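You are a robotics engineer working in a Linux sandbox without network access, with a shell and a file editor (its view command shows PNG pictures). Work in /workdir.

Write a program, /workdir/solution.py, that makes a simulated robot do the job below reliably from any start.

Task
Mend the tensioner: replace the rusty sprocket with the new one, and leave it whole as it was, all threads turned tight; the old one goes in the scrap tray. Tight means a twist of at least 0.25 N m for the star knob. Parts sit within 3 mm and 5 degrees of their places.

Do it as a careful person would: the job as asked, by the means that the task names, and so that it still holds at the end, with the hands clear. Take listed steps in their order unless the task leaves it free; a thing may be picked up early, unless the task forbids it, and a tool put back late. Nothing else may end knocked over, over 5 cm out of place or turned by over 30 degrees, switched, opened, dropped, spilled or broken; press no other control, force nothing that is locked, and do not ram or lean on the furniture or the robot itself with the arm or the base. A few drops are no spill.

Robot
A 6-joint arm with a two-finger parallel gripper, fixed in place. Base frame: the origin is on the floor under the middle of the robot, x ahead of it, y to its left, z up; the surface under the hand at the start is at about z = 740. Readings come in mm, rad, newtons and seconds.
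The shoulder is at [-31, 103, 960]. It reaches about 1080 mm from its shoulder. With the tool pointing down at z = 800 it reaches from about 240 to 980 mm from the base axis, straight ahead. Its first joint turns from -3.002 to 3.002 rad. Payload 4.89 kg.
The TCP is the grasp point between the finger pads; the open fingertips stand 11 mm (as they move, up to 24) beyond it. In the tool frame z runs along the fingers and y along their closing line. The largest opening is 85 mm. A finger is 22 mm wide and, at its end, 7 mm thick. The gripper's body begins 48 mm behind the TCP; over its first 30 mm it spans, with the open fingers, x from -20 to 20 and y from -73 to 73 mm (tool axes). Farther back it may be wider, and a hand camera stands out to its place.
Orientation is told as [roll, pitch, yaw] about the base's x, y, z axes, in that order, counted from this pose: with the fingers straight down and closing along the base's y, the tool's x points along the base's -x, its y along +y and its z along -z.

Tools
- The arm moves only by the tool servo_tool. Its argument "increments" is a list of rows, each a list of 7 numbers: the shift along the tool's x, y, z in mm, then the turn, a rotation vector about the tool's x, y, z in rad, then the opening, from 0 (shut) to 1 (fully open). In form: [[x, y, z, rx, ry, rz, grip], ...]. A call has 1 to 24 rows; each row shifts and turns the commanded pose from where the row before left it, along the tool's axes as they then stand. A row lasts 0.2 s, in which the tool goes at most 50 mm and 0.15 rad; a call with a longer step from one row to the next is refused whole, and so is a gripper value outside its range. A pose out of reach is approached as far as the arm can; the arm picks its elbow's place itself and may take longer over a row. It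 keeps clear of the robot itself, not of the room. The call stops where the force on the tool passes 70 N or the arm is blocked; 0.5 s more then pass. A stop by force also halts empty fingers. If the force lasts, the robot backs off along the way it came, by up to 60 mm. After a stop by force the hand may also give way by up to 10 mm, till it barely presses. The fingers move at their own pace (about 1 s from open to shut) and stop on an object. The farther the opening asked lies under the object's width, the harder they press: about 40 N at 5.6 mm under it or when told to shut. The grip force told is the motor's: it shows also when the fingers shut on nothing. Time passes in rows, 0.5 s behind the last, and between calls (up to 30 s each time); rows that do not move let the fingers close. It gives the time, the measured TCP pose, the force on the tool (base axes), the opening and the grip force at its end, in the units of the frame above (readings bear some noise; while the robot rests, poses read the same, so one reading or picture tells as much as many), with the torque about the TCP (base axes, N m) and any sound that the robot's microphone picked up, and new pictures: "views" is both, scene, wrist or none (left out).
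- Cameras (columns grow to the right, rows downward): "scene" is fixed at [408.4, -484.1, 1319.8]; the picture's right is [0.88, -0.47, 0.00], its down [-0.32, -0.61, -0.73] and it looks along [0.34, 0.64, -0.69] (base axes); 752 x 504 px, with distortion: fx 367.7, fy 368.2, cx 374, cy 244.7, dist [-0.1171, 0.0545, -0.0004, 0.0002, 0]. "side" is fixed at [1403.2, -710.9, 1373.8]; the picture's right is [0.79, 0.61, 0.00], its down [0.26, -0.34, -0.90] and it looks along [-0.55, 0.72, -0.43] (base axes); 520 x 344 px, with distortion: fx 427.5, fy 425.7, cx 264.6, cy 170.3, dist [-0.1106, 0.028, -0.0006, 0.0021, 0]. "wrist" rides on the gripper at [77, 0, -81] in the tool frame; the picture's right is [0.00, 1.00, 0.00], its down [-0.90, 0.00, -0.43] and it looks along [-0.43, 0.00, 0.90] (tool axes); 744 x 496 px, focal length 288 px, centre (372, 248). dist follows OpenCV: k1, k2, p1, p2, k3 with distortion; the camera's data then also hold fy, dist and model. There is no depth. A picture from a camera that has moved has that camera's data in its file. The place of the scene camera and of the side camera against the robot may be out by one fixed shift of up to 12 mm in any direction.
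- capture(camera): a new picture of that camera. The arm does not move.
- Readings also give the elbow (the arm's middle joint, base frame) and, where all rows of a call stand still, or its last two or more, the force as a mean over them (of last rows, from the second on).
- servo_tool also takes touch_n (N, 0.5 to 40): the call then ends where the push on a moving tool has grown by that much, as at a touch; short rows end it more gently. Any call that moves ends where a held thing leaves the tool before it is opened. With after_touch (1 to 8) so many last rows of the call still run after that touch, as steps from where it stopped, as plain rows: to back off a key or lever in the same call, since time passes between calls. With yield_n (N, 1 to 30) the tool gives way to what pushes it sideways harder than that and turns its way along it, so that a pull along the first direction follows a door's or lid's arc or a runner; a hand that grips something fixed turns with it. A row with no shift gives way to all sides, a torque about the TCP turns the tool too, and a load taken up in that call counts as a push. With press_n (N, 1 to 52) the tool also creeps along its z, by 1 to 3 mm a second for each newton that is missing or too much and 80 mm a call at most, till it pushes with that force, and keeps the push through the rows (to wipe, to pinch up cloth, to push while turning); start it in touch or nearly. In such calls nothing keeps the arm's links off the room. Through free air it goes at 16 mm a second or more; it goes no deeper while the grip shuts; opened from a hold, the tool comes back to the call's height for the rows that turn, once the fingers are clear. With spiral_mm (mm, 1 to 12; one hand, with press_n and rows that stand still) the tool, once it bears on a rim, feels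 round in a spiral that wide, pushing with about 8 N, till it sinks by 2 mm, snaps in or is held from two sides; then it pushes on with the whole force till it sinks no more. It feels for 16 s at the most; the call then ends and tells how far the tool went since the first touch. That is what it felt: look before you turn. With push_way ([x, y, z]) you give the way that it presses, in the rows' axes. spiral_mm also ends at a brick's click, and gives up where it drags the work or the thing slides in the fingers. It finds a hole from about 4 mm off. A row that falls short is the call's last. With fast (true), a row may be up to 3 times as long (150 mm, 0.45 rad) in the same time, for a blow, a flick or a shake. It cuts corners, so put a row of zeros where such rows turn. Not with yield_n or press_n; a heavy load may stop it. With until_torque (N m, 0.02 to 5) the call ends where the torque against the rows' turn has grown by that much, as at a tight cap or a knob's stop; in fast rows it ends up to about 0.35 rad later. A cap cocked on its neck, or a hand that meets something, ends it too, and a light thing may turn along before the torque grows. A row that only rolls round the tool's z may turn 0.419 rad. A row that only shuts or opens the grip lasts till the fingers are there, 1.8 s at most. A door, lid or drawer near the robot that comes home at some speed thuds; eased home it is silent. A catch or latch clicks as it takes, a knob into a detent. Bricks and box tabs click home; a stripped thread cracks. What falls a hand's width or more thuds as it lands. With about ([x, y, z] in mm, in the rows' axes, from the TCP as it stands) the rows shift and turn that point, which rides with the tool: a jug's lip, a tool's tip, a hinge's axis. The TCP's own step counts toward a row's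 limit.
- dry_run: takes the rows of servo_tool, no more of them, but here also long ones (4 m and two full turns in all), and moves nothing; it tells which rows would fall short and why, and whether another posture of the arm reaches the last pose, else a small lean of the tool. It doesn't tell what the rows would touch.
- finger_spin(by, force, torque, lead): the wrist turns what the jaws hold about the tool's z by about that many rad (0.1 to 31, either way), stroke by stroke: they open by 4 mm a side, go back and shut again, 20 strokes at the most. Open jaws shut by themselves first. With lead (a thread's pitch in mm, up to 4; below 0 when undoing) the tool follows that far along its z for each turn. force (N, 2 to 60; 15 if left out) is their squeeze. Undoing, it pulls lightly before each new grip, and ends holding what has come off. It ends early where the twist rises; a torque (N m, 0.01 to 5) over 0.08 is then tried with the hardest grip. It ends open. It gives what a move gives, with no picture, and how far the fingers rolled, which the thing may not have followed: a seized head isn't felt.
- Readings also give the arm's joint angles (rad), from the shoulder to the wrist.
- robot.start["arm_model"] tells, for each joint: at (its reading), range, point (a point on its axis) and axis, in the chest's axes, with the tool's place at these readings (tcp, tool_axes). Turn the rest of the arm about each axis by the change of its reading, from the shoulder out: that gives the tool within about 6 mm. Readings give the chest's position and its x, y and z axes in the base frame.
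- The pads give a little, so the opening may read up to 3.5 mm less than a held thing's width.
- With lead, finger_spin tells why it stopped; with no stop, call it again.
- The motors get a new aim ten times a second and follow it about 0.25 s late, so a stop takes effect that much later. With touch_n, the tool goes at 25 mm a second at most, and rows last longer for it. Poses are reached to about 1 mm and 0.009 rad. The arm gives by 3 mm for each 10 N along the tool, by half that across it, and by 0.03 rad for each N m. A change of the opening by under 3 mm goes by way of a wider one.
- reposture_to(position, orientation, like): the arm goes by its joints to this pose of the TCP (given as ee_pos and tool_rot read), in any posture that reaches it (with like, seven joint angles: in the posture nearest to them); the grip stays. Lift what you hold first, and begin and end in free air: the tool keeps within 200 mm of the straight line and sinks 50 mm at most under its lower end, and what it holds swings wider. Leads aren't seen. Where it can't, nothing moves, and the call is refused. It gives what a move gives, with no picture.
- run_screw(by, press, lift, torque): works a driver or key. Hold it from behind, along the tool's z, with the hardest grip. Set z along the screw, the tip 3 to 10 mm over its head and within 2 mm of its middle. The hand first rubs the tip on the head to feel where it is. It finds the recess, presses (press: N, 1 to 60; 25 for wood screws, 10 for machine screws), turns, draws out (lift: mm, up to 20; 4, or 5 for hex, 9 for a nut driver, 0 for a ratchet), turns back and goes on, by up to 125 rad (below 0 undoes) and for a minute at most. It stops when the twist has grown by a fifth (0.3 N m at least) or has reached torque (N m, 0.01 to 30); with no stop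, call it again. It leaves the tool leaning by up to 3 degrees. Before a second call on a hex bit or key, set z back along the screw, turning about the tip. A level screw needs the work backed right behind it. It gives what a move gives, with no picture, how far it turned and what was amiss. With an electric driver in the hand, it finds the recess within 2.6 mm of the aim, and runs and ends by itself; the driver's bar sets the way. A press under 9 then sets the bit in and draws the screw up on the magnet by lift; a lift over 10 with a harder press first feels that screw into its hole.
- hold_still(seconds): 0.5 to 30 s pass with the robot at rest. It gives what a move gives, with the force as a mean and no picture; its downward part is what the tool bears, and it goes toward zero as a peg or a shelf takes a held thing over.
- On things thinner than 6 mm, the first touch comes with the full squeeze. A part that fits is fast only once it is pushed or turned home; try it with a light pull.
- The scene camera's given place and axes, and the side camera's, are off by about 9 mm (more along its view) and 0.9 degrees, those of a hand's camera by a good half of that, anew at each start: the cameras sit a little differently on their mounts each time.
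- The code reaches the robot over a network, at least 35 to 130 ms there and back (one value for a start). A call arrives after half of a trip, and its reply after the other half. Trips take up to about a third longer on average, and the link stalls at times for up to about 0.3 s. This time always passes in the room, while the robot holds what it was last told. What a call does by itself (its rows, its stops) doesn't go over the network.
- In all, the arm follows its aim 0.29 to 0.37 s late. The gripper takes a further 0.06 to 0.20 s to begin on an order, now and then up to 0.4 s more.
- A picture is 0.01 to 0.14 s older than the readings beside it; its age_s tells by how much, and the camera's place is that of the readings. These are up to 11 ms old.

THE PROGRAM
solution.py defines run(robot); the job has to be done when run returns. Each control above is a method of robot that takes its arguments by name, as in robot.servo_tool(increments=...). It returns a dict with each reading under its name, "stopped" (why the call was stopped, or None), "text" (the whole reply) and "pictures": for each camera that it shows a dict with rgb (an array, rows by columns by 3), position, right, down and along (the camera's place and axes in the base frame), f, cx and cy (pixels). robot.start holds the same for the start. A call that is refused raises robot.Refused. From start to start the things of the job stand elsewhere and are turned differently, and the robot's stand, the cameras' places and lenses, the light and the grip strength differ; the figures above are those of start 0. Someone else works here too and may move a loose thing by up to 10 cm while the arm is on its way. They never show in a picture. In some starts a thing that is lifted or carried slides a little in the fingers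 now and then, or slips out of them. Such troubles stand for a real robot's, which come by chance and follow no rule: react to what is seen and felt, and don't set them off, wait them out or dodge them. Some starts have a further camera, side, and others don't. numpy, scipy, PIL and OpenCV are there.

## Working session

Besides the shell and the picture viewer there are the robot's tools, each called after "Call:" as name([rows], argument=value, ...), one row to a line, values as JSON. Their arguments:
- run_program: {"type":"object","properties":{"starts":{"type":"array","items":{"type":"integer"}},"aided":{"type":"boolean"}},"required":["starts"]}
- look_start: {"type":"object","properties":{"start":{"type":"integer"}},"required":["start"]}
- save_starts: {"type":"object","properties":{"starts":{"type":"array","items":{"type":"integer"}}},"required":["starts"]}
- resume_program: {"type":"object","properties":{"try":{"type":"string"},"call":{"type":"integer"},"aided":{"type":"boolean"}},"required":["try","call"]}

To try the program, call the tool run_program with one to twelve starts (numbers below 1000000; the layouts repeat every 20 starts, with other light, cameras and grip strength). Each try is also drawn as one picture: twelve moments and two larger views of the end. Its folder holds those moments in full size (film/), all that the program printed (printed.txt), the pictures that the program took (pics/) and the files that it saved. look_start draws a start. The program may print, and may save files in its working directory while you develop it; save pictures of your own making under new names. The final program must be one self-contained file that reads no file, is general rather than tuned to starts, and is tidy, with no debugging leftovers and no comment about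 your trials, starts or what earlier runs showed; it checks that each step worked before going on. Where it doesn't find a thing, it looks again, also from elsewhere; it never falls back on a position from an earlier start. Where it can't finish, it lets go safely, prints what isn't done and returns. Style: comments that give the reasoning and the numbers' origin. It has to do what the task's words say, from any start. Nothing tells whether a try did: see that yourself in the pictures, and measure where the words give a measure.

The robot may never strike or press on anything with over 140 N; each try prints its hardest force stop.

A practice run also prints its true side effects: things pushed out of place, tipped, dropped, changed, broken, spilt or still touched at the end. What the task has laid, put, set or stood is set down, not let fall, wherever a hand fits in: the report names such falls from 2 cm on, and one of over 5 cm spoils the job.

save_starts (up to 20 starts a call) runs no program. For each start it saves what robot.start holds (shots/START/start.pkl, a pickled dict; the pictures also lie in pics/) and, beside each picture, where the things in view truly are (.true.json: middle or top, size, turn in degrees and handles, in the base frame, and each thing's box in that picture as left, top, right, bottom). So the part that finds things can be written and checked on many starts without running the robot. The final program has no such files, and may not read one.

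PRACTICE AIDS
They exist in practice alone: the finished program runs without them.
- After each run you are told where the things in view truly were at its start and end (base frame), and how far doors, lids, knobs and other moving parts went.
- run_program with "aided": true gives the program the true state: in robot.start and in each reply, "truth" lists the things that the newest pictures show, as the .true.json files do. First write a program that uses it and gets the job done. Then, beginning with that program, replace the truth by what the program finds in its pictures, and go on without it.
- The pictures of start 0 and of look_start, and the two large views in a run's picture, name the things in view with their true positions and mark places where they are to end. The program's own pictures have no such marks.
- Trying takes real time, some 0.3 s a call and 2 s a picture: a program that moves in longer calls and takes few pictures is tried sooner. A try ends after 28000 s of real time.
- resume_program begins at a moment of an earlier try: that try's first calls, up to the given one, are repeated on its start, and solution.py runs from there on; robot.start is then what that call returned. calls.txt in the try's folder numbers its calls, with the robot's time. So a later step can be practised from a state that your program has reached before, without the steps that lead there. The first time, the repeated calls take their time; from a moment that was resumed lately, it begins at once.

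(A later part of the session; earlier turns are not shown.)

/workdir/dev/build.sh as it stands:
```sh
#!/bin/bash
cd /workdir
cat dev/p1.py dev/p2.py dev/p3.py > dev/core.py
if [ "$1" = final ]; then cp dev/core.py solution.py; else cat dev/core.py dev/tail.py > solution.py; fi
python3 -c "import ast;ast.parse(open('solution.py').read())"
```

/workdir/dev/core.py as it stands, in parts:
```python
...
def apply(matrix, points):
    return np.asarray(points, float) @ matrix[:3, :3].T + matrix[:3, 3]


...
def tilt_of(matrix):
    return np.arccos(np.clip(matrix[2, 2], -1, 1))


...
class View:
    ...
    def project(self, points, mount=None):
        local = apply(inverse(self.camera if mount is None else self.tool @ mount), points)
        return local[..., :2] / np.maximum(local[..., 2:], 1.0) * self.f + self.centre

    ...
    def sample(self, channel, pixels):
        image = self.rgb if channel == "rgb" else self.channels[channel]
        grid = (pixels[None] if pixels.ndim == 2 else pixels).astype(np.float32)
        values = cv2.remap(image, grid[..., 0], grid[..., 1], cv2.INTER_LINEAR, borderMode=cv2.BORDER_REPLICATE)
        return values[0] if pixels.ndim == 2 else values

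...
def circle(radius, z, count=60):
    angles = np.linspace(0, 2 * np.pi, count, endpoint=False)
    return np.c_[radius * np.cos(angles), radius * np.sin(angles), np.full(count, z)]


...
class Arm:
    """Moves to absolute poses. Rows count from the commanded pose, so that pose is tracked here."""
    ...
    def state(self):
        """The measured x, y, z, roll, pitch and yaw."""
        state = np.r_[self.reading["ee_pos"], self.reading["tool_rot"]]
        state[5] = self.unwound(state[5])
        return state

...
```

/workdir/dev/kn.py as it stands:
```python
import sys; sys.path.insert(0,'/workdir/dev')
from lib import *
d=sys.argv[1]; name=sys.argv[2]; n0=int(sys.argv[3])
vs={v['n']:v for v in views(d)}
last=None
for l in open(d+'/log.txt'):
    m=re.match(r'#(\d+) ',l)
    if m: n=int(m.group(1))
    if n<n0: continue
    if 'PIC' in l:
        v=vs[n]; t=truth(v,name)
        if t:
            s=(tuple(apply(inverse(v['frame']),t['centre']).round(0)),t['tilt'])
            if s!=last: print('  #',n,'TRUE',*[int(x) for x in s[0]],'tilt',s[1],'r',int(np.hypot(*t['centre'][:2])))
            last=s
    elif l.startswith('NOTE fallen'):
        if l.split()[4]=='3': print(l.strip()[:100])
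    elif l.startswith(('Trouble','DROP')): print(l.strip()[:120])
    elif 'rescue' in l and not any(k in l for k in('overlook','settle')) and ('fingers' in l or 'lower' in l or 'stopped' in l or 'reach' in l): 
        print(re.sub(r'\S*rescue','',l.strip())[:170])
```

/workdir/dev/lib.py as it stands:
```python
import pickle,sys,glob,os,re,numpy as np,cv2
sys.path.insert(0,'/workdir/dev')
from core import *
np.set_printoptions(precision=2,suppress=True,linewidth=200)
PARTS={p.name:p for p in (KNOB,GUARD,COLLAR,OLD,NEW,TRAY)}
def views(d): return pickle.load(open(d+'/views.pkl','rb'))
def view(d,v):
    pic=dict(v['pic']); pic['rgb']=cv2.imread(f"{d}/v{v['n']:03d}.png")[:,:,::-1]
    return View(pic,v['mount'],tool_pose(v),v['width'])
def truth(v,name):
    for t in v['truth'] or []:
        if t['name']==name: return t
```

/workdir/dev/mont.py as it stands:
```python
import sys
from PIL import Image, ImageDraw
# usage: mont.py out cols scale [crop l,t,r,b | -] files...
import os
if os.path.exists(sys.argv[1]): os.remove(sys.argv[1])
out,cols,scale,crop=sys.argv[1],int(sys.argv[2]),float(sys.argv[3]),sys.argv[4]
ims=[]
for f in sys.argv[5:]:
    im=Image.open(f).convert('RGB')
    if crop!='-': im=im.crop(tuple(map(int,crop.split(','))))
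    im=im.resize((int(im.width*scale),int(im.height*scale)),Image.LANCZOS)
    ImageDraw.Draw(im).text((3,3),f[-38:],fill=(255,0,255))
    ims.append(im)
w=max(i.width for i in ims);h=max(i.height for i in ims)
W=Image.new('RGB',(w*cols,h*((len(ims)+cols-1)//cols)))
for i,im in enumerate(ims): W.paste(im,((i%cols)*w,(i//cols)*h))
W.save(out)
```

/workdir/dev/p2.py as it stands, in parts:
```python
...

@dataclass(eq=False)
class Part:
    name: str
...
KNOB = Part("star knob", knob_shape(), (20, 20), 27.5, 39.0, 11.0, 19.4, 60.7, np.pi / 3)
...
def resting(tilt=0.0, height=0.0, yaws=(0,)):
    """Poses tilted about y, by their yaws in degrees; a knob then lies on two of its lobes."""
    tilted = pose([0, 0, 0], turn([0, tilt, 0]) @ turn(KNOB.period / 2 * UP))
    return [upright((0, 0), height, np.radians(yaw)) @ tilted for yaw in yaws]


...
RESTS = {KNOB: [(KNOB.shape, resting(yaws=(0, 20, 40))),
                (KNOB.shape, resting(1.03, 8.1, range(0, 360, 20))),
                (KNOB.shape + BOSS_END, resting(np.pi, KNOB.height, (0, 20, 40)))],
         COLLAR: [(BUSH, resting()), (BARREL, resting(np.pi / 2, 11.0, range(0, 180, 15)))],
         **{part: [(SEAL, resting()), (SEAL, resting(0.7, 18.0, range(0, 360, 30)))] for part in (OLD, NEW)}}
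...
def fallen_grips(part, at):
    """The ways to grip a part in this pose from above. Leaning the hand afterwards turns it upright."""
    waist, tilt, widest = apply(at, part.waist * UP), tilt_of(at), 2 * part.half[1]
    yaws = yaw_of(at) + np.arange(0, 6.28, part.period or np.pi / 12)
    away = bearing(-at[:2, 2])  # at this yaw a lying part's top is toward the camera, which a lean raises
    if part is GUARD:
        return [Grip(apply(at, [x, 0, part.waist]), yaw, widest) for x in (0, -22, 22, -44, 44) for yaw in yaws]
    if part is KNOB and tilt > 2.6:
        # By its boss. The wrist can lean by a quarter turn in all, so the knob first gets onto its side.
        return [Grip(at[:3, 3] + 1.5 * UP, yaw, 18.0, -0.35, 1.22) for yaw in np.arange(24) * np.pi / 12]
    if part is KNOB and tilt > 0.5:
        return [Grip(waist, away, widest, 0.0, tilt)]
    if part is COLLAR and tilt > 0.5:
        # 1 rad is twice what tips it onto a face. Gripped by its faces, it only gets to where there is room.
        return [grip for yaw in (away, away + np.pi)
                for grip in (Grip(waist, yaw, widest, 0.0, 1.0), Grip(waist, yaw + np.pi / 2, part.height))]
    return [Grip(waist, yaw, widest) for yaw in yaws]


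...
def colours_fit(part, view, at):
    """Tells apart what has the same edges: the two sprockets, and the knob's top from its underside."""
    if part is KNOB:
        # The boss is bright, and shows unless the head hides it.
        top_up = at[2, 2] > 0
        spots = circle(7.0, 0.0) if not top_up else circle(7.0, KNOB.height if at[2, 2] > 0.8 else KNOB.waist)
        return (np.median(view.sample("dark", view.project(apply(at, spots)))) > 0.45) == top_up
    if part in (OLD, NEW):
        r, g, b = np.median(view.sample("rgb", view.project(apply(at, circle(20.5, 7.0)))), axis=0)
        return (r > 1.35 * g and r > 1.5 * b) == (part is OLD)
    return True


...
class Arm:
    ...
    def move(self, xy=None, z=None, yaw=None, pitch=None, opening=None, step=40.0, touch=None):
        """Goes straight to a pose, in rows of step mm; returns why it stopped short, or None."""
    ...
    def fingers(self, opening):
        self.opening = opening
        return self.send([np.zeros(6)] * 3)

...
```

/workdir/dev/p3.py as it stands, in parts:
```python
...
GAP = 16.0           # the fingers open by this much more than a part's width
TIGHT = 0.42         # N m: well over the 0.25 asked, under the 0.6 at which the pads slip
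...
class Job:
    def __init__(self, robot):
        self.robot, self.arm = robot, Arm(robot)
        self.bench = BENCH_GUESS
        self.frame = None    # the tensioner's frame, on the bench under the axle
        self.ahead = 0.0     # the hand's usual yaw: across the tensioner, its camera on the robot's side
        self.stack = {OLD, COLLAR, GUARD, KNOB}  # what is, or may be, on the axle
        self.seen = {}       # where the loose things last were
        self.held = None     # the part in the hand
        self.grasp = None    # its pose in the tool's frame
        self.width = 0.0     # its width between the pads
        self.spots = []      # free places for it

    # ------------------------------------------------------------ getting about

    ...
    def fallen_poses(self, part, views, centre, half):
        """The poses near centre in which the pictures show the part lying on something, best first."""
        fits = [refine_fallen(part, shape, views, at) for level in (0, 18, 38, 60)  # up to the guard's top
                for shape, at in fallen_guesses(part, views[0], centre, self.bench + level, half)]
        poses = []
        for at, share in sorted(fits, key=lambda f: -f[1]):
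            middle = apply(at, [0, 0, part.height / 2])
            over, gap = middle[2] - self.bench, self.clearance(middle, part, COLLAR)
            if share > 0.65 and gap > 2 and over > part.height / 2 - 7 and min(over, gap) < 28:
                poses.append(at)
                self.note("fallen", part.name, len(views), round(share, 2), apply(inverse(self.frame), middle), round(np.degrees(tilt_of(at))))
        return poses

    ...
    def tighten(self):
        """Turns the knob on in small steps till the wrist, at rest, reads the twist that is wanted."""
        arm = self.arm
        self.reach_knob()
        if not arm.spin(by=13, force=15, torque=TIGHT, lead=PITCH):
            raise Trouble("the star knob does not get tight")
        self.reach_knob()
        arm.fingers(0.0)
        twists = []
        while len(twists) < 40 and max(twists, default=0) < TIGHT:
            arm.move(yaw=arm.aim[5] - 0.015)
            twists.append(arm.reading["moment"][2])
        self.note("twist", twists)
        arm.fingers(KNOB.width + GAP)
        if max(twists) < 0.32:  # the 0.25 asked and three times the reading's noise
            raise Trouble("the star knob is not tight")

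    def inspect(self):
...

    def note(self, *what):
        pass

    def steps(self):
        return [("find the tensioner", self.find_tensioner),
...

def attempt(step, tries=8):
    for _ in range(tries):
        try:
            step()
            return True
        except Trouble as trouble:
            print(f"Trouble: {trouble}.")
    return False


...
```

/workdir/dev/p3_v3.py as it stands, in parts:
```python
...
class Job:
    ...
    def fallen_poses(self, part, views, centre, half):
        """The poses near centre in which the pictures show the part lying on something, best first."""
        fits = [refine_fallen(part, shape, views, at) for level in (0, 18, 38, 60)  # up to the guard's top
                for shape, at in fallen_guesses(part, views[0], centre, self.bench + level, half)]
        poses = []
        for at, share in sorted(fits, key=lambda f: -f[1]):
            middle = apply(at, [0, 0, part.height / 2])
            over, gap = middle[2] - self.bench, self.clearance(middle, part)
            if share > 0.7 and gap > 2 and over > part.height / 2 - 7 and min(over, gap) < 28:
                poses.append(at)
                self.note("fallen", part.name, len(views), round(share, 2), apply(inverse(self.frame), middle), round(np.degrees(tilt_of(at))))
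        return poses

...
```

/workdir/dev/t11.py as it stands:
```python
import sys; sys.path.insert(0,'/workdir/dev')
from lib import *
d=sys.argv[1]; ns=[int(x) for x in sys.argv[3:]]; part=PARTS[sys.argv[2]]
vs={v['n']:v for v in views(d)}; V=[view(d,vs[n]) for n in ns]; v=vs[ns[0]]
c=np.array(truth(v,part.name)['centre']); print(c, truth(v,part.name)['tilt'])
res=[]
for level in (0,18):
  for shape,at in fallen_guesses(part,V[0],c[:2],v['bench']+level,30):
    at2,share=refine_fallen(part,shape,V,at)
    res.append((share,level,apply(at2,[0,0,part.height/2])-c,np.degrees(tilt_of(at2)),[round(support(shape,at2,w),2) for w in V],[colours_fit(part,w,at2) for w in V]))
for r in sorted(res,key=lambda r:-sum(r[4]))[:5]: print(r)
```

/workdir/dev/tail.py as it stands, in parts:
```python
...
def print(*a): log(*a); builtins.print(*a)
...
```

```bash
cd /workdir; python3 dev/kn.py runs/021_start1 "star knob" 190 | cut -c1-150 | awk '!s[$0]++' | head -50; grep "NOTE grip" runs/021_start1/log.txt | cut -c1-200; echo == 10; python3 dev/kn.py runs/021_start10 "chain guard" 202 | head -16;  grep "NOTE grip" runs/021_start10/log.txt | cut -c1-200 | head -3
```

```text
  # 201 TRUE 82 -86 14 tilt 0 r 612
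DROP chain guard off carry 3/5 # 201 [-34. -89.   7.] moved 26 tilt 0
Trouble: the chain guard has left the fingers.
DROP new sprocket on carry 4/10 # 281 [112. -41.  10.] moved 29 tilt 0
Trouble: the new sprocket has left the fingers.
DROP spacer collar on carry 2/4 # 321 [  -7. -129.    6.] moved 128 tilt 0
Trouble: the spacer collar has left the fingers.
  # 369 TRUE 91 -80 14 tilt 180 r 623
DROP chain guard on carry 4/8 # 369 [  1. -77.   7.] moved 32 tilt 0
NOTE fallen star knob 3 0.84 [ 91.3  -79.9   14.42] 178
#469 1044.6 >grip_fallen>lower [616.8, -6.7, 782.9] [0.002, -0.351, 0.785] F [-0.1, -0.4, -0.4] Mz -0.01 w 25.6 0.0
#470 1046.5 >grip_fallen>fingers [616.8, -6.7, 783.1] [0.002, -0.351, 0.785] F [-0.1, 0.1, 0.3] Mz -0.02 w 19.3 34.7
#473 1062.5 >lower [489.7, 90.4, 809.7] [0.004, 1.222, -0.777] F [-0.4, 0.3, -0.5] Mz 0.0 w 19.3 35.0
#474 1066.3 >lower [490.0, 89.7, 767.3] [0.004, 1.22, -0.777] F [-0.1, -0.1, -0.1] Mz 0.01 w 19.3 34.8 stopped in row 17: touch
#475 1068.1 >fingers [489.9, 89.8, 767.3] [0.004, 1.22, -0.777] F [0.5, -0.8, 0.2] Mz -0.01 w 44.4 0.0
#476 1069.8 >let_go>fingers [489.9, 89.8, 767.4] [0.004, 1.22, -0.777] F [-0.7, 0.1, 0.7] Mz 0.01 w 60.7 0.0
Trouble: the star knob is not in sight.
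  # 479 TRUE -97 -110 19 tilt 90 r 481
NOTE fallen star knob 3 0.67 [-72.64 -37.35  20.33] 66
#633 1718.8 >grip_fallen>lower [541.0, 149.6, 818.5] [0.0, 0.002, -2.353] F [0.0, 0.8, 1.7] Mz 0.0 w 48.3 0.1 stopped in row 4: touch
#635 1722.1 >grip_fallen>fingers [541.1, 149.3, 820.6] [-0.004, 0.007, -2.353] F [0.8, -1.2, 1.9] Mz -0.01 w 0.1 24.9
#636 1724.2 >grip_fallen>check_hold>fingers [540.9, 149.8, 820.1] [-0.005, 0.002, -2.353] F [-0.3, -0.3, 1.3] Mz 0.01 w 56.5 0.2
Trouble: the star knob has left the fingers.
NOTE fallen star knob 3 0.66 [-57.64 -45.54  34.06] 61
NOTE fallen star knob 3 0.65 [-72.51 -46.07  34.58] 59
#674 1825.1 >grip_fallen>lower [545.4, 132.6, 789.2] [-0.004, 0.002, -2.353] F [-0.9, -0.6, 0.0] Mz -0.01 w 48.3 0.1
#675 1827.0 >grip_fallen>fingers [545.5, 132.6, 789.2] [-0.004, 0.002, -2.353] F [-0.2, 0.7, 0.3] Mz -0.02 w 0.0 27.1
#676 1829.2 >grip_fallen>check_hold>fingers [545.5, 132.6, 789.2] [-0.004, 0.002, -2.353] F [-0.2, 0.0, -0.3] Mz -0.01 w 56.5 0.1
NOTE grip Grip(point=array([481.46,   8.79, 770.08]), yaw=np.float64(0.7853981633974483), width=18.0, lean=-0.35, lean_after=1.22) 15.999804051061819
NOTE grip Grip(point=array([412.99, 176.01, 758.53]), yaw=np.float64(-0.7404858964349349), width=40, lean=0.0, lean_after=np.float64(0.9391961658834322)) 15.229282236834859
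NOTE grip Grip(point=array([622.74,  -1.02, 769.69]), yaw=np.float64(0.7853981633974483), width=18.0, lean=-0.35, lean_after=1.22) 15.999804051061819
NOTE grip Grip(point=array([540.95, 148.98, 762.63]), yaw=np.float64(-2.352381787654744), width=40, lean=0.0, lean_after=np.float64(1.1574931502515715)) 2.703531895404403
NOTE grip Grip(point=array([545.59, 132.42, 776.81]), yaw=np.float64(-2.351502573740187), width=40, lean=0.0, lean_after=np.float64(1.0688116387527007)) 4.4218565908138
== 10
  # 202 TRUE -32 -53 13 tilt 11 r 606
DROP chain guard off carry 2/5 # 202 [-32. -53.  13.] moved 50 tilt 11
Trouble: the chain guard has left the fingers.
NOTE fallen chain guard 3 0.93 [-32.34 -52.98  13.43] 13
NOTE fallen chain guard 3 0.93 [-32.33 -52.98  13.42] 13
NOTE fallen chain guard 3 0.92 [-32.35 -52.99  13.44] 13
NOTE fallen chain guard 3 0.91 [-32.38 -52.97  13.44] 13
#241 602.4 >grip_fallen>lower [591.3, 140.7, 790.2] [0.0, 0.004, 2.33] F [-0.3, 0.6, 2.9] Mz 0.0 w 62.4 0.5 stopped in row 9: touch
#243 605.6 >grip_fallen>fingers [591.4, 140.5, 791.9] [0.002, 0.003, 2.328] F [-0.2, 0.4, -0.3] Mz -0.01 w 0.0 24.4
#244 607.9 >grip_fallen>check_hold>fingers [591.4, 140.5, 791.9] [0.002, 0.003, 2.328] F [-0.8, 0.1, -0.4] Mz -0.02 w 70.7 0.0
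Trouble: the chain guard has left the fingers.
NOTE fallen chain guard 3 0.93 [-32.25 -53.1   13.71] 14
NOTE fallen chain guard 3 0.92 [-32.28 -53.1   13.67] 14
NOTE fallen chain guard 3 0.91 [-32.29 -53.1   13.69] 14
NOTE fallen chain guard 3 0.91 [-32.28 -53.1   13.68] 14
#290 676.0 >grip_fallen>lower [590.1, 141.4, 790.4] [-0.01, 0.003, 2.326] F [-0.8, -0.8, 1.5] Mz -0.01 w 62.4 0.1 stopped in row 9: touch
NOTE grip Grip(point=array([437.95,  12.03, 757.81]), yaw=np.float64(0.9275725270112407), width=40, lean=0.0, lean_after=np.float64(1.0285638989054524)) 15.623496141017316
NOTE grip Grip(point=array([589.93, 141.21, 753.77]), yaw=np.float64(2.322555332277769), width=54, lean=0.0, lean_after=0.0) -0.49885815078437684
NOTE grip Grip(point=array([589.89, 141.06, 754.05]), yaw=np.float64(2.324111439751106), width=54, lean=0.0, lean_after=0.0) -0.5017072440564708
```

```bash
cd /workdir; ls shots | wc -l; ls shots/*/pics | grep -c "side.png"; python3 - <<'E'
def sub(s,a,b):
    assert s.count(a)==1,(a,s.count(a))
    return s.replace(a,b)
p=open('dev/p2.py').read()
p=sub(p,'''                (KNOB.shape, resting(1.03, 8.1, range(0, 360, 20))),
''','''                (KNOB.shape, resting(1.03, 8.1, range(0, 360, 20))),
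                (KNOB.shape, resting(np.pi / 2, 17.0, range(0, 360, 20))),
''')
p=sub(p,"Grip(waist, away, widest, 0.0, tilt)","Grip(waist, away, widest, 0.0, min(tilt, MOST_LEAN))")
p=sub(p,"18.0, -0.35, 1.22)","19.0, LEAST_LEAN, MOST_LEAN)")
p=sub(p,'''@dataclass
class Grip:''','''LEAST_LEAN, MOST_LEAN = -0.4, 1.22  # the hand's pitches at which its camera, or its body, still clears the bench


@dataclass
class Grip:''')
open('dev/p2.py','w').write(p)
p=open('dev/p3.py').read()
p=sub(p,"if share > 0.65 and","if share > 0.7 and")
open('dev/p3.py','w').write(p)
E
dev/build.sh; grep -n "rescue>find_fallen>overlook" runs/021_start1/log.txt | grep PIC | awk -F'#' '{print $2}' | awk '$1>479{print $1}' | head -12 | tr '\n' ' '; grep "NOTE fallen" runs/021_start1/log.txt | sed -n 20,40p | cut -c1-80
```

```text
20
20
497 499 501 503 505 507 509 511 513 515 517 519 NOTE fallen star knob 1 0.85 [-186.28 -102.78   15.39] 61
NOTE fallen star knob 1 0.85 [-186.29 -102.83   15.55] 61
NOTE fallen star knob 1 0.84 [-186.31 -102.85   15.61] 61
NOTE fallen star knob 1 0.84 [-186.09 -103.1    16.49] 63
NOTE fallen star knob 1 0.68 [-184.9   -99.39    8.23] 63
NOTE fallen star knob 3 0.88 [-177.66 -103.41   15.17] 54
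NOTE fallen star knob 3 0.88 [-177.68 -103.42   15.22] 54
NOTE fallen star knob 3 0.88 [-177.75 -103.45   15.34] 53
NOTE fallen star knob 3 0.88 [-177.73 -103.45   15.31] 53
NOTE fallen star knob 3 0.87 [-177.69 -103.44   15.29] 54
NOTE fallen star knob 3 0.87 [-177.68 -103.43   15.22] 54
NOTE fallen star knob 3 0.87 [-177.69 -103.43   15.22] 54
NOTE fallen star knob 3 0.87 [-177.69 -103.44   15.23] 54
NOTE fallen star knob 3 0.84 [-177.55 -103.41   14.93] 54
NOTE fallen star knob 1 0.95 [ 91.1  -80.09  16.43] 178
NOTE fallen star knob 1 0.95 [ 91.1  -80.09  16.42] 178
NOTE fallen star knob 1 0.95 [ 91.1  -80.07  16.33] 178
NOTE fallen star knob 1 0.95 [ 91.1  -80.09  16.43] 178
NOTE fallen star knob 1 0.71 [ 45.2  -26.94  80.74] 91
NOTE fallen star knob 1 0.68 [ 45.48 -27.69  81.97] 91
NOTE fallen star knob 1 0.67 [ 41.88 -17.99  66.13] 88
```

```bash
cd /workdir; grep "PIC" runs/021_start1/log.txt | grep "find_fallen" | awk -F'#' '{print $2}' | awk '$1>479{print $1}' | head -12 | tr '\n' ' '; echo; for n in 497 499; do python3 dev/t11.py runs/021_start1 "star knob" $n | head -3; done;  python3 dev/mont.py v/a.png 2 2 230,60,530,290 runs/021_start1/v497.png runs/021_start1/v479.png; ls runs/0[12]*_start*/pics/000_* | awk -F/ '{print $2,$4}' | sed 's/.*_start//' | sort -u | grep -c "side.png";  ls runs/0[12]*_start*/pics/000_* | awk -F/ '{print $2,$4}' | sed 's/.*_start//' | sort -u | grep -c "scene.png"
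```

```text
497 499 501 503 505 507 509 511 513 515 517 519 
[469. 111. 759.] 90
(np.float64(0.9074074074074074), 0, array([-8.98,  9.37,  0.76]), np.float64(89.4178481200904), [0.91], [np.True_])
(np.float64(0.9065420560747663), 0, array([-1.78, -2.37, 15.53]), np.float64(80.63556632513668), [0.91], [np.True_])
[469. 111. 759.] 90
(np.float64(1.0), 18, array([-1.83, -2.66, 10.68]), np.float64(97.7141524630955), [1.0], [np.True_])
(np.float64(0.9504950495049505), 18, array([-1.65, -1.6 ,  8.43]), np.float64(86.26424221122235), [0.95], [np.True_])
36
36
```

View /workdir/v/a.png

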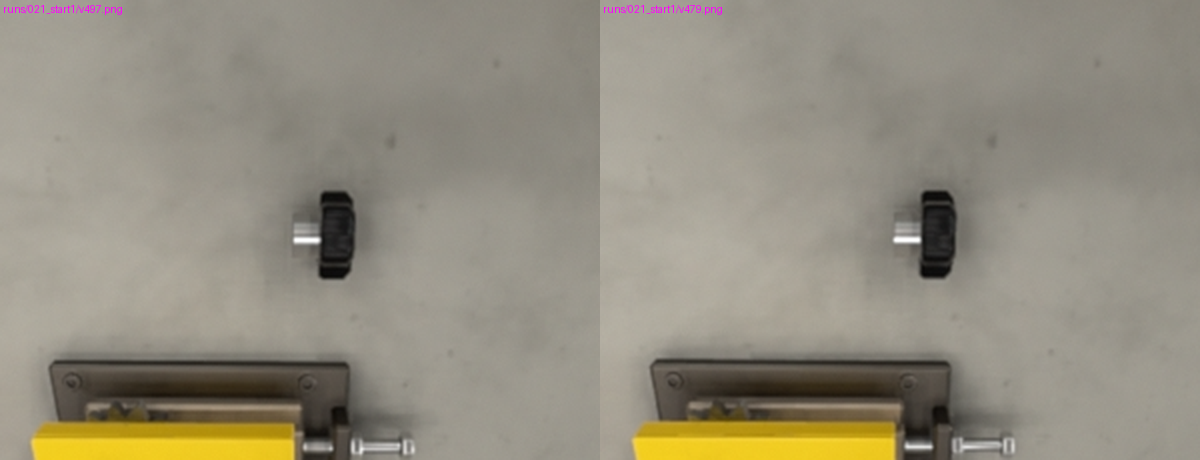

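```bash
cd /workdir; python3 - <<'E'
def sub(s,a,b):
    assert s.count(a)==1,(a,s.count(a))
    return s.replace(a,b)
p=open('dev/p1.py').read()
p='''"""Replaces the rusty sprocket of a chain tensioner with the new one.

From the top, the axle carries a star knob, a chain guard, a spacer collar and the sprocket. The
first three are set down on free bench, the rusty sprocket in the scrap tray. Then the new sprocket,
collar and guard go on, and the knob is turned till the wrist reads that it is tight.

Things are found by fitting their edges to the hand camera's pictures. Every step checks its result
by sight or touch, and is tried again from what is then seen, so a part that has been moved or has
slipped from the fingers is fetched from where it lies. Units are mm, rad, N and N m.
"""

'''+p
open('dev/p1.py','w').write(p)
p=open('dev/p2.py').read()
p=sub(p,'''LEAST_LEAN, MOST_LEAN = -0.4, 1.22  # the hand's pitches at which its camera, or its body, still clears the bench
''','''LEAST_LEAN, MOST_LEAN = -0.48, 1.22  # the hand's pitches at which its camera and its body still clear the bench
''')
p=sub(p,'''        # The boss is bright, and shows unless the head hides it.
        top_up = at[2, 2] > 0
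        spots = circle(7.0, 0.0) if not top_up else circle(7.0, KNOB.height if at[2, 2] > 0.8 else KNOB.waist)
        return (np.median(view.sample("dark", view.project(apply(at, spots)))) > 0.45) == top_up
''','''        # The head is black from every side; only upside down does the knob show its bright boss.
        upside_down = tilt_of(at) > 2.6
        spots = circle(7.0, 0.0 if upside_down else KNOB.height if tilt_of(at) < 0.5 else KNOB.waist)
        return (np.median(view.sample("dark", view.project(apply(at, spots)))) < 0.45) == upside_down
''')
p=sub(p,"# By its boss. The wrist can lean by a quarter turn in all, so the knob first gets onto its side.",
 "# By its boss. The wrist leans by little over a quarter turn in all, which gets it onto its side.")
open('dev/p2.py','w').write(p)

p=open('dev/p3.py').read()
p=sub(p,'''        self.spots = []      # free places for it
''','''        self.spots = []      # free places for it
        self.twist = 0.0     # what the knob took
''')
p=sub(p,'''        twists = []
        while len(twists) < 40 and max(twists, default=0) < TIGHT:
            arm.move(yaw=arm.aim[5] - 0.015)
            twists.append(arm.reading["moment"][2])
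        self.note("twist", twists)
        arm.fingers(KNOB.width + GAP)
        if max(twists) < 0.32:  # the 0.25 asked and three times the reading's noise
''','''        twists = []
        while len(twists) < 40 and max(twists, default=0) < TIGHT:
            arm.move(yaw=arm.aim[5] - 0.015)
            twists.append(arm.reading["moment"][2])
        self.note("twist", twists)
        arm.fingers(KNOB.width + GAP)
        self.twist = max(twists)
        if self.twist < 0.32:  # the 0.25 asked and three times the reading's noise
''')
a=p.index('def attempt(')
p=p[:a]+'''def attempt(step, failures, tries=8):
    """Runs a step till it works. Righting a fallen part may take three tries by itself."""
    for _ in range(tries):
        try:
            step()
            return True
        except failures as failure:
            print(f"Trouble: {failure}.")
    return False


def run(robot):
    job = Job(robot)
    steps = job.steps()
    failures = (Trouble, robot.Refused, ValueError, cv2.error)  # the last two from a picture that cannot be read
    while steps and attempt(steps[0][1], failures):
        steps.pop(0)
    if steps:
        attempt(job.give_up, failures, tries=2)
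        print("Not done: " + "; ".join(name for name, _ in steps) + ".")
    else:
        print(f"The new sprocket is on, the knob took {job.twist:.2f} N m, and the rusty sprocket is in the tray.")
'''
open('dev/p3.py','w').write(p)
E
cat > dev/build.sh <<'E'
#!/bin/bash
cd /workdir
cat dev/p1.py dev/p2.py dev/p3.py > dev/core.py
if [ "$1" = final ]; then
python3 - <<'P'
import re
s=open('dev/core.py').read()
s=s.replace("    def note(self, *what):\n        pass\n\n","")
s=re.sub(r'(?m)^ *self\.note\(.*\)\n','',s)
assert 'note(' not in s
open('solution.py','w').write(s)
P
else cat dev/core.py dev/tail.py > solution.py; fi
python3 -c "import ast;ast.parse(open('solution.py').read())"
E
dev/build.sh final; awk 'length>118{print FILENAME": "FNR": "length}' solution.py; python3 -m pyflakes solution.py 2>&1 | head; wc solution.py
```

```text
solution.py: 759: 120
solution.py: 889: 122
python3.13: No module named pyflakes
 1300  8364 64879 solution.py
```

```bash
cd /workdir; dev/build.sh; cat >> solution.py <<'E'

_run3=run
def run(robot):
    robot.start['pictures'].pop('side',None)
    _run3(robot)
E
```

```text
(no output)
```

Call:
run_program(starts=[36,37,38,39,40,41,42,43,44,45,46,47])

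```text
start 36: the program ran to its end; ended at 901 s after 319 calls; force stops 0; side effects: none; picture: runs/022_start36/film.png
truly, at the start (base frame, mm): new sprocket middle [689.0, 7.0, 750.0], turned -59.0 degrees; chain guard middle [597.0, 138.0, 793.0], turned -45.0 degrees; star knob middle [615.0, 120.0, 814.0], turned -45.0 degrees; rusty sprocket middle [615.0, 120.0, 776.0], turned -45.0 degrees; scrap top [820.0, -42.0, 744.0], turned -45.0 degrees; leaflet middle [824.0, 308.0, 873.0], turned -36.0 degrees; scrap tray middle [820.0, -42.0, 755.0], turned -45.0 degrees
truly, at the end (base frame, mm): new sprocket middle [616.0, 120.0, 776.0], turned -59.0 degrees; chain guard middle [597.0, 138.0, 793.0], turned -45.0 degrees; star knob middle [615.0, 120.0, 814.0], turned -136.0 degrees; rusty sprocket middle [821.0, -42.0, 754.0], turned -45.0 degrees; scrap top [820.0, -42.0, 744.0], turned -45.0 degrees; scrap tray middle [820.0, -42.0, 755.0], turned -45.0 degrees; leaflet middle [824.0, 308.0, 873.0], turned -36.0 degrees
The new sprocket is on, the knob took 0.64 N m, and the rusty sprocket is in the tray.

start 37: the program ran to its end; ended at 876 s after 328 calls; force stops 0; side effects: none; picture: runs/022_start37/film.png
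truly, at the start (base frame, mm): new sprocket middle [510.0, -373.0, 750.0], turned -113.0 degrees; chain guard middle [670.0, -325.0, 793.0], turned -90.0 degrees; star knob middle [670.0, -350.0, 814.0], turned -90.0 degrees; rusty sprocket middle [670.0, -350.0, 776.0], turned -90.0 degrees; scrap top [595.0, -540.0, 744.0], turned -130.0 degrees
truly, at the end (base frame, mm): new sprocket middle [670.0, -350.0, 776.0], turned -113.0 degrees; chain guard middle [670.0, -325.0, 793.0], turned -90.0 degrees; star knob middle [670.0, -350.0, 814.0], turned -58.0 degrees; rusty sprocket middle [596.0, -541.0, 754.0], turned -90.0 degrees; scrap top [595.0, -540.0, 744.0], turned -129.0 degrees; scrap tray middle [595.0, -540.0, 755.0], turned -129.0 degrees; leaflet middle [981.0, -405.0, 873.0], turned -89.0 degrees
The new sprocket is on, the knob took 0.46 N m, and the rusty sprocket is in the tray.

start 38: the program ran to its end; ended at 830 s after 327 calls; force stops 0; side effects: none; picture: runs/022_start38/film.png
truly, at the start (base frame, mm): new sprocket middle [616.0, 31.0, 750.0], turned 164.0 degrees; chain guard middle [633.0, 173.0, 793.0], turned -45.0 degrees; star knob middle [651.0, 156.0, 814.0], turned -45.0 degrees; rusty sprocket middle [651.0, 155.0, 776.0], turned -45.0 degrees; scrap top [856.0, -7.0, 744.0], turned -45.0 degrees; leaflet middle [787.0, 395.0, 873.0], turned -46.0 degrees; scrap tray middle [856.0, -7.0, 755.0], turned -45.0 degrees
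truly, at the end (base frame, mm): new sprocket middle [650.0, 156.0, 776.0], turned 168.0 degrees; chain guard middle [633.0, 174.0, 793.0], turned -45.0 degrees; star knob middle [651.0, 156.0, 814.0], turned 43.0 degrees; rusty sprocket middle [856.0, -6.0, 754.0], turned -45.0 degrees; scrap top [856.0, -7.0, 744.0], turned -45.0 degrees; scrap tray middle [856.0, -7.0, 755.0], turned -45.0 degrees; leaflet middle [787.0, 395.0, 873.0], turned -46.0 degrees
The new sprocket is on, the knob took 0.44 N m, and the rusty sprocket is in the tray.

start 39: the program ran to its end; ended at 853 s after 316 calls; force stops 0; side effects: none; picture: runs/022_start39/film.png
truly, at the start (base frame, mm): new sprocket middle [648.0, 157.0, 750.0], turned -109.0 degrees; chain guard middle [562.0, 244.0, 793.0], turned -45.0 degrees; star knob middle [580.0, 226.0, 814.0], turned -45.0 degrees; rusty sprocket middle [580.0, 226.0, 776.0], turned -45.0 degrees; scrap top [785.0, 64.0, 744.0], turned -45.0 degrees
truly, at the end (base frame, mm): new sprocket middle [580.0, 226.0, 776.0], turned -109.0 degrees; chain guard middle [562.0, 244.0, 793.0], turned -45.0 degrees; star knob middle [580.0, 226.0, 814.0], turned -13.0 degrees; rusty sprocket middle [786.0, 64.0, 754.0], turned -45.0 degrees; scrap top [785.0, 64.0, 744.0], turned -45.0 degrees; scrap tray middle [785.0, 64.0, 755.0], turned -45.0 degrees; leaflet middle [821.0, 389.0, 873.0], turned -47.0 degrees
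The new sprocket is on, the knob took 0.46 N m, and the rusty sprocket is in the tray.

start 40: the program ran to its end; ended at 871 s after 318 calls; force stops 0; side effects: none; picture: runs/022_start40/film.png
truly, at the start (base frame, mm): new sprocket middle [813.0, 111.0, 750.0], turned 40.0 degrees; chain guard middle [704.0, 173.0, 793.0], turned -45.0 degrees; star knob middle [721.0, 156.0, 814.0], turned -45.0 degrees; rusty sprocket middle [722.0, 155.0, 776.0], turned -45.0 degrees; scrap top [926.0, -7.0, 744.0], turned -45.0 degrees
truly, at the end (base frame, mm): new sprocket middle [722.0, 156.0, 776.0], turned 39.0 degrees; chain guard middle [703.0, 173.0, 793.0], turned -45.0 degrees; star knob middle [721.0, 156.0, 814.0], turned 168.0 degrees; rusty sprocket middle [928.0, -7.0, 754.0], turned -45.0 degrees; scrap top [926.0, -7.0, 744.0], turned -45.0 degrees; scrap tray middle [926.0, -7.0, 755.0], turned -45.0 degrees
The new sprocket is on, the knob took 0.56 N m, and the rusty sprocket is in the tray.

start 41: the program ran to its end; ended at 820 s after 303 calls; force stops 0; side effects: none; picture: runs/022_start41/film.png
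truly, at the start (base frame, mm): new sprocket middle [703.0, -89.0, 750.0], turned -21.0 degrees; chain guard middle [597.0, 138.0, 793.0], turned -45.0 degrees; star knob middle [615.0, 120.0, 814.0], turned -45.0 degrees; rusty sprocket middle [615.0, 120.0, 776.0], turned -45.0 degrees; scrap top [783.0, 33.0, 744.0], turned 150.0 degrees
truly, at the end (base frame, mm): new sprocket middle [616.0, 120.0, 776.0], turned -21.0 degrees; chain guard middle [598.0, 138.0, 793.0], turned -45.0 degrees; star knob middle [615.0, 120.0, 814.0], turned -13.0 degrees; rusty sprocket middle [783.0, 33.0, 754.0], turned -45.0 degrees; scrap top [784.0, 33.0, 744.0], turned 150.0 degrees; scrap tray middle [784.0, 33.0, 755.0], turned 150.0 degrees; leaflet middle [854.0, 318.0, 873.0], turned -34.0 degrees
The new sprocket is on, the knob took 0.53 N m, and the rusty sprocket is in the tray.

start 42: the program ran to its end; ended at 906 s after 351 calls; force stops 0; side effects: none; picture: runs/022_start42/film.png
truly, at the start (base frame, mm): new sprocket middle [806.0, 184.0, 750.0], turned -29.0 degrees; chain guard middle [668.0, 209.0, 793.0], turned -45.0 degrees; star knob middle [686.0, 191.0, 814.0], turned -45.0 degrees; rusty sprocket middle [686.0, 191.0, 776.0], turned -45.0 degrees; scrap top [728.0, 38.0, 744.0], turned 30.0 degrees; scrap tray middle [728.0, 38.0, 755.0], turned 30.0 degrees
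truly, at the end (base frame, mm): new sprocket middle [687.0, 191.0, 776.0], turned -8.0 degrees; chain guard middle [668.0, 209.0, 793.0], turned -46.0 degrees; star knob middle [686.0, 191.0, 814.0], turned -13.0 degrees; rusty sprocket middle [729.0, 39.0, 754.0], turned -45.0 degrees; scrap top [728.0, 38.0, 744.0], turned 30.0 degrees; scrap tray middle [728.0, 38.0, 755.0], turned 30.0 degrees; leaflet middle [986.0, 370.0, 873.0], turned -53.0 degrees
Trouble: the new sprocket has left the fingers.
The new sprocket is on, the knob took 0.42 N m, and the rusty sprocket is in the tray.

start 43: the program ran to its end; ended at 858 s after 310 calls; force stops 0; side effects: none; picture: runs/022_start43/film.png
truly, at the start (base frame, mm): new sprocket middle [387.0, 562.0, 750.0], turned 120.0 degrees; chain guard middle [275.0, 570.0, 793.0], turned 0.0 degrees; star knob middle [300.0, 570.0, 814.0], turned 0.0 degrees; rusty sprocket middle [300.0, 570.0, 776.0], turned 0.0 degrees; scrap top [509.0, 575.0, 744.0], turned -174.0 degrees
truly, at the end (base frame, mm): new sprocket middle [300.0, 570.0, 776.0], turned 179.0 degrees; chain guard middle [275.0, 570.0, 793.0], turned 0.0 degrees; star knob middle [300.0, 570.0, 814.0], turned 152.0 degrees; rusty sprocket middle [509.0, 576.0, 754.0], turned 0.0 degrees; scrap top [509.0, 575.0, 744.0], turned -174.0 degrees; scrap tray middle [509.0, 575.0, 755.0], turned -174.0 degrees; leaflet middle [290.0, 776.0, 873.0], turned 0.0 degrees
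The new sprocket is on, the knob took 0.42 N m, and the rusty sprocket is in the tray.

start 44: the program ran to its end; ended at 790 s after 301 calls; force stops 0; side effects: none; picture: runs/022_start44/film.png
truly, at the start (base frame, mm): new sprocket middle [780.0, 135.0, 750.0], turned 89.0 degrees; chain guard middle [633.0, 173.0, 793.0], turned -45.0 degrees; star knob middle [651.0, 156.0, 814.0], turned -45.0 degrees; rusty sprocket middle [651.0, 155.0, 776.0], turned -45.0 degrees; scrap top [856.0, -7.0, 744.0], turned -45.0 degrees; scrap tray middle [856.0, -7.0, 755.0], turned -45.0 degrees
truly, at the end (base frame, mm): new sprocket middle [651.0, 156.0, 776.0], turned 89.0 degrees; chain guard middle [633.0, 174.0, 793.0], turned -45.0 degrees; star knob middle [651.0, 156.0, 814.0], turned -12.0 degrees; rusty sprocket middle [855.0, -8.0, 754.0], turned -45.0 degrees; scrap top [856.0, -7.0, 744.0], turned -45.0 degrees; scrap tray middle [856.0, -7.0, 755.0], turned -45.0 degrees; leaflet middle [811.0, 354.0, 873.0], turned -49.0 degrees
The new sprocket is on, the knob took 0.57 N m, and the rusty sprocket is in the tray.

start 45: the program ran to its end; ended at 854 s after 320 calls; force stops 0; side effects: none; picture: runs/022_start45/film.png
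truly, at the start (base frame, mm): new sprocket middle [472.0, -499.0, 750.0], turned 94.0 degrees; chain guard middle [570.0, -425.0, 793.0], turned -90.0 degrees; star knob middle [570.0, -450.0, 814.0], turned -90.0 degrees; rusty sprocket middle [570.0, -450.0, 776.0], turned -90.0 degrees; scrap top [651.0, -623.0, 744.0], turned -7.0 degrees
truly, at the end (base frame, mm): new sprocket middle [570.0, -450.0, 776.0], turned 93.0 degrees; chain guard middle [570.0, -425.0, 793.0], turned -90.0 degrees; star knob middle [570.0, -450.0, 814.0], turned 62.0 degrees; rusty sprocket middle [652.0, -624.0, 754.0], turned -90.0 degrees; scrap top [651.0, -623.0, 744.0], turned -7.0 degrees; scrap tray middle [651.0, -623.0, 755.0], turned -7.0 degrees; leaflet middle [899.0, -386.0, 873.0], turned -83.0 degrees
The new sprocket is on, the knob took 0.47 N m, and the rusty sprocket is in the tray.

start 46: the program ran to its end; ended at 854 s after 296 calls; force stops 0; side effects: none; picture: runs/022_start46/film.png
truly, at the start (base frame, mm): new sprocket middle [612.0, -282.0, 750.0], turned -31.0 degrees; chain guard middle [520.0, -275.0, 793.0], turned -90.0 degrees; star knob middle [520.0, -300.0, 814.0], turned -90.0 degrees; rusty sprocket middle [520.0, -300.0, 776.0], turned -90.0 degrees; scrap top [550.0, -560.0, 744.0], turned -90.0 degrees; scrap tray middle [550.0, -560.0, 755.0], turned -90.0 degrees
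truly, at the end (base frame, mm): new sprocket middle [521.0, -300.0, 776.0], turned -31.0 degrees; chain guard middle [520.0, -275.0, 793.0], turned -90.0 degrees; star knob middle [520.0, -300.0, 814.0], turned -119.0 degrees; rusty sprocket middle [549.0, -559.0, 754.0], turned -90.0 degrees; scrap top [550.0, -560.0, 744.0], turned -90.0 degrees; scrap tray middle [550.0, -560.0, 755.0], turned -90.0 degrees; leaflet middle [784.0, -365.0, 873.0], turned -89.0 degrees
The new sprocket is on, the knob took 0.42 N m, and the rusty sprocket is in the tray.

start 47: the program ran to its end; ended at 871 s after 318 calls; force stops 0; side effects: none; picture: runs/022_start47/film.png
truly, at the start (base frame, mm): new sprocket middle [577.0, 29.0, 750.0], turned -110.0 degrees; chain guard middle [527.0, 209.0, 793.0], turned -45.0 degrees; star knob middle [544.0, 191.0, 814.0], turned -45.0 degrees; rusty sprocket middle [545.0, 191.0, 776.0], turned -45.0 degrees; scrap top [750.0, 28.0, 744.0], turned -45.0 degrees; leaflet middle [652.0, 385.0, 873.0], turned -47.0 degrees
truly, at the end (base frame, mm): new sprocket middle [544.0, 190.0, 776.0], turned -108.0 degrees; chain guard middle [527.0, 209.0, 793.0], turned -45.0 degrees; star knob middle [544.0, 191.0, 814.0], turned 167.0 degrees; rusty sprocket middle [750.0, 28.0, 754.0], turned -45.0 degrees; scrap top [750.0, 28.0, 744.0], turned -45.0 degrees; scrap tray middle [750.0, 28.0, 755.0], turned -45.0 degrees; leaflet middle [652.0, 385.0, 873.0], turned -47.0 degrees
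Trouble: the spacer collar has left the fingers.
The new sprocket is on, the knob took 0.42 N m, and the rusty sprocket is in the tray.
```

```bash
cd /workdir; grep -n "tighten" runs/022_start43/log.txt | tail -8 | cut -c1-170; grep "NOTE twist" runs/022_start*/log.txt | cut -c1-150; grep -h "frame err" runs/022_start*/log.txt | cut -c1-110; (cat dev/core.py; cat <<'E'

def run(robot):
    arm = Arm(robot)
    arm.fingers(55.0)
    arm.aim = arm.state
    arm.fingers(0.0)
    out = []
    for _ in range(24):
        arm.move(yaw=arm.aim[5] + 0.008)
        out.append((round(arm.state[5], 3), arm.reading["moment"][2]))
    print(out)
E
) > solution.py
```

```text
306:#284 829.0 tighten>fingers [300.3, 570.3, 834.3] [0.002, 0.0, 1.117] F [-2.1, 0.1, 1.0] Mz 0.15 w 39.0 30.1  
307:#285 830.1 tighten [300.3, 570.3, 834.2] [0.002, 0.0, 1.11] F [1.5, -1.6, -1.0] Mz 0.36 w 39.0 30.3  
308:#286 831.3 tighten [300.3, 570.2, 834.0] [0.004, 0.0, 1.098] F [0.7, -0.2, -0.2] Mz 0.15 w 39.0 29.8  
309:#287 832.4 tighten [300.3, 570.1, 834.1] [0.005, 0.0, 1.08] F [1.7, -1.2, -1.0] Mz 0.22 w 39.0 29.4  
310:#288 834.4 tighten [300.3, 570.2, 834.3] [0.005, 0.002, 1.063] F [1.7, -1.0, -2.1] Mz 0.28 w 39.0 29.4  
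311:#289 835.6 tighten [300.2, 570.1, 834.4] [0.002, 0.0, 1.054] F [3.8, 0.8, -2.4] Mz 0.36 w 39.0 29.8  
312:#290 836.7 tighten [300.3, 570.2, 834.5] [0.002, 0.0, 1.037] F [3.0, -3.0, -0.5] Mz 0.42 w 39.0 29.4  
314:#291 839.3 tighten>fingers [298.7, 570.0, 834.4] [0.002, 0.0, 1.026] F [-0.1, -0.9, -1.5] Mz 0.02 w 55.0 0.2  
runs/022_start36/log.txt:NOTE twist [0.39, 0.64]
runs/022_start37/log.txt:NOTE twist [0.38, 0.46]
runs/022_start38/log.txt:NOTE twist [0.26, 0.44]
runs/022_start39/log.txt:NOTE twist [0.02, 0.16, 0.46]
runs/022_start40/log.txt:NOTE twist [0.25, 0.11, 0.2, 0.56]
runs/022_start41/log.txt:NOTE twist [0.28, 0.4, 0.53]
runs/022_start42/log.txt:NOTE twist [0.42]
runs/022_start43/log.txt:NOTE twist [0.36, 0.15, 0.22, 0.28, 0.36, 0.42]
runs/022_start44/log.txt:NOTE twist [0.21, 0.57]
runs/022_start45/log.txt:NOTE twist [0.05, 0.16, 0.41, 0.14, 0.28, 0.47]
runs/022_start46/log.txt:NOTE twist [0.22, 0.2, 0.25, 0.42]
runs/022_start47/log.txt:NOTE twist [0.35, 0.42]
NOTE frame err u,v,z,deg [-0.16  0.16] -0.39 0.57 mount [ 72.02  -1.7  -75.74]
NOTE frame err u,v,z,deg [-0.01  0.  ] 0.04 -0.03 mount [ 82.02  -3.5  -86.1 ]
NOTE frame err u,v,z,deg [-0.03  0.01] 0.36 -0.68 mount [ 81.81  -0.77 -79.77]
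NOTE frame err u,v,z,deg [-0.15  0.05] -0.13 -0.05 mount [ 81.74  -3.76 -90.17]
NOTE frame err u,v,z,deg [-0.   -0.07] 0.09 -0.17 mount [ 68.71  -2.46 -78.86]
NOTE frame err u,v,z,deg [-0.25 -0.04] -0.21 -0.25 mount [ 77.92   2.68 -82.51]
NOTE frame err u,v,z,deg [-0.12  0.01] -0.33 0.08 mount [ 78.06  -2.   -94.23]
NOTE frame err u,v,z,deg [ 0.13 -0.04] 0.62 0.24 mount [ 76.59  -1.97 -84.68]
NOTE frame err u,v,z,deg [-0.25 -0.08] -0.04 -0.35 mount [ 80.46   4.05 -80.05]
NOTE frame err u,v,z,deg [-0.04  0.01] -0.41 -0.04 mount [ 83.59   5.98 -78.51]
NOTE frame err u,v,z,deg [-0.02  0.04] -0.11 0.51 mount [ 77.89   2.88 -82.84]
NOTE frame err u,v,z,deg [-0.21  0.04] -0.03 -0.25 mount [ 74.77   3.02 -74.67]
```

View /workdir/runs/022_start42/film.png

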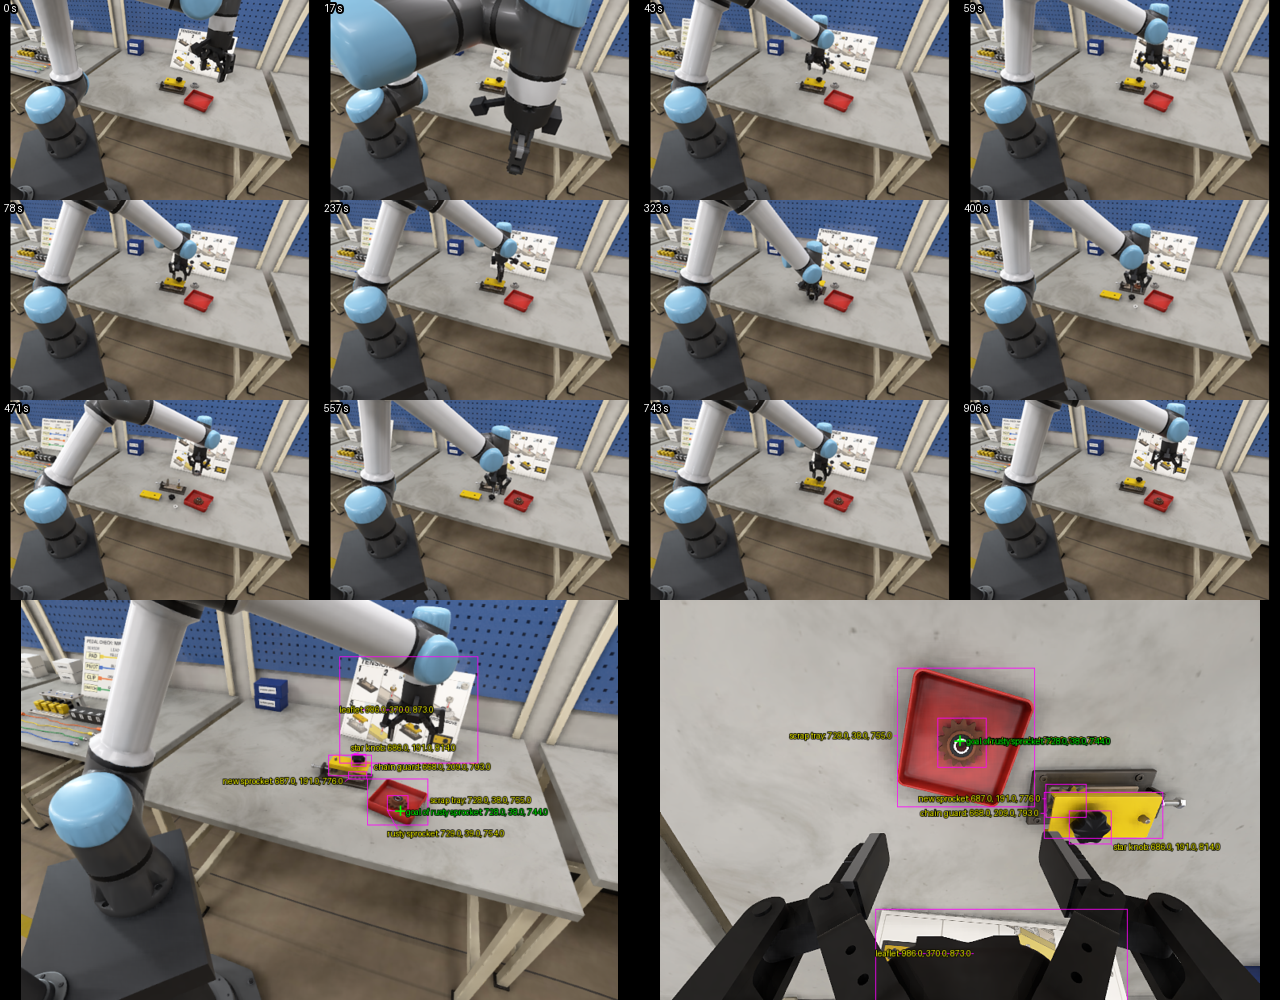

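Call:
resume_program(try="022_start43", call=291)

```text
start 43: the program ran to its end; ended at 722 s after 27 calls; force stops 2, the hardest at 88 N; side effects: none; picture: runs/023_start43/film.png
truly, at the start (base frame, mm): new sprocket middle [387.0, 562.0, 750.0], turned 120.0 degrees; chain guard middle [275.0, 570.0, 793.0], turned 0.0 degrees; star knob middle [300.0, 570.0, 814.0], turned 0.0 degrees; rusty sprocket middle [300.0, 570.0, 776.0], turned 0.0 degrees; scrap top [509.0, 575.0, 744.0], turned -174.0 degrees
truly, at the end (base frame, mm): new sprocket middle [387.0, 562.0, 750.0], turned 120.0 degrees; chain guard middle [275.0, 570.0, 793.0], turned 0.0 degrees; star knob middle [213.0, 497.0, 754.0], turned 148.0 degrees; rusty sprocket middle [300.0, 570.0, 776.0], turned 0.0 degrees; scrap top [509.0, 575.0, 744.0], turned -174.0 degrees; leaflet middle [290.0, 776.0, 873.0], turned 0.0 degrees; scrap tray middle [509.0, 575.0, 755.0], turned -174.0 degrees
[(np.float64(3.456), 0.03), (np.float64(3.464), -0.01), (np.float64(3.473), 0.0), (np.float64(3.482), 0.02), (np.float64(3.482), -0.03), (np.float64(3.49), 0.02), (np.float64(3.499), 0.03), (np.float64(3.508), 0.0), (np.float64(3.517), 0.03), (np.float64(3.525), 0.01), (np.float64(3.534), 0.02), (np.float64(3.543), 0.02), (np.float64(3.552), -0.01), (np.float64(3.562), 0.0), (np.float64(3.569), -0.04), (np.float64(3.578), -0.01), (np.float64(3.578), 0.01), (np.float64(3.586), 0.0), (np.float64(3.597), -0.02), (np.float64(3.604), 0.04), (np.float64(3.614), 0.0), (np.float64(3.623), -0.01), (np.float64(3.63), -0.01), (np.float64(3.639), 0.01)]
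```

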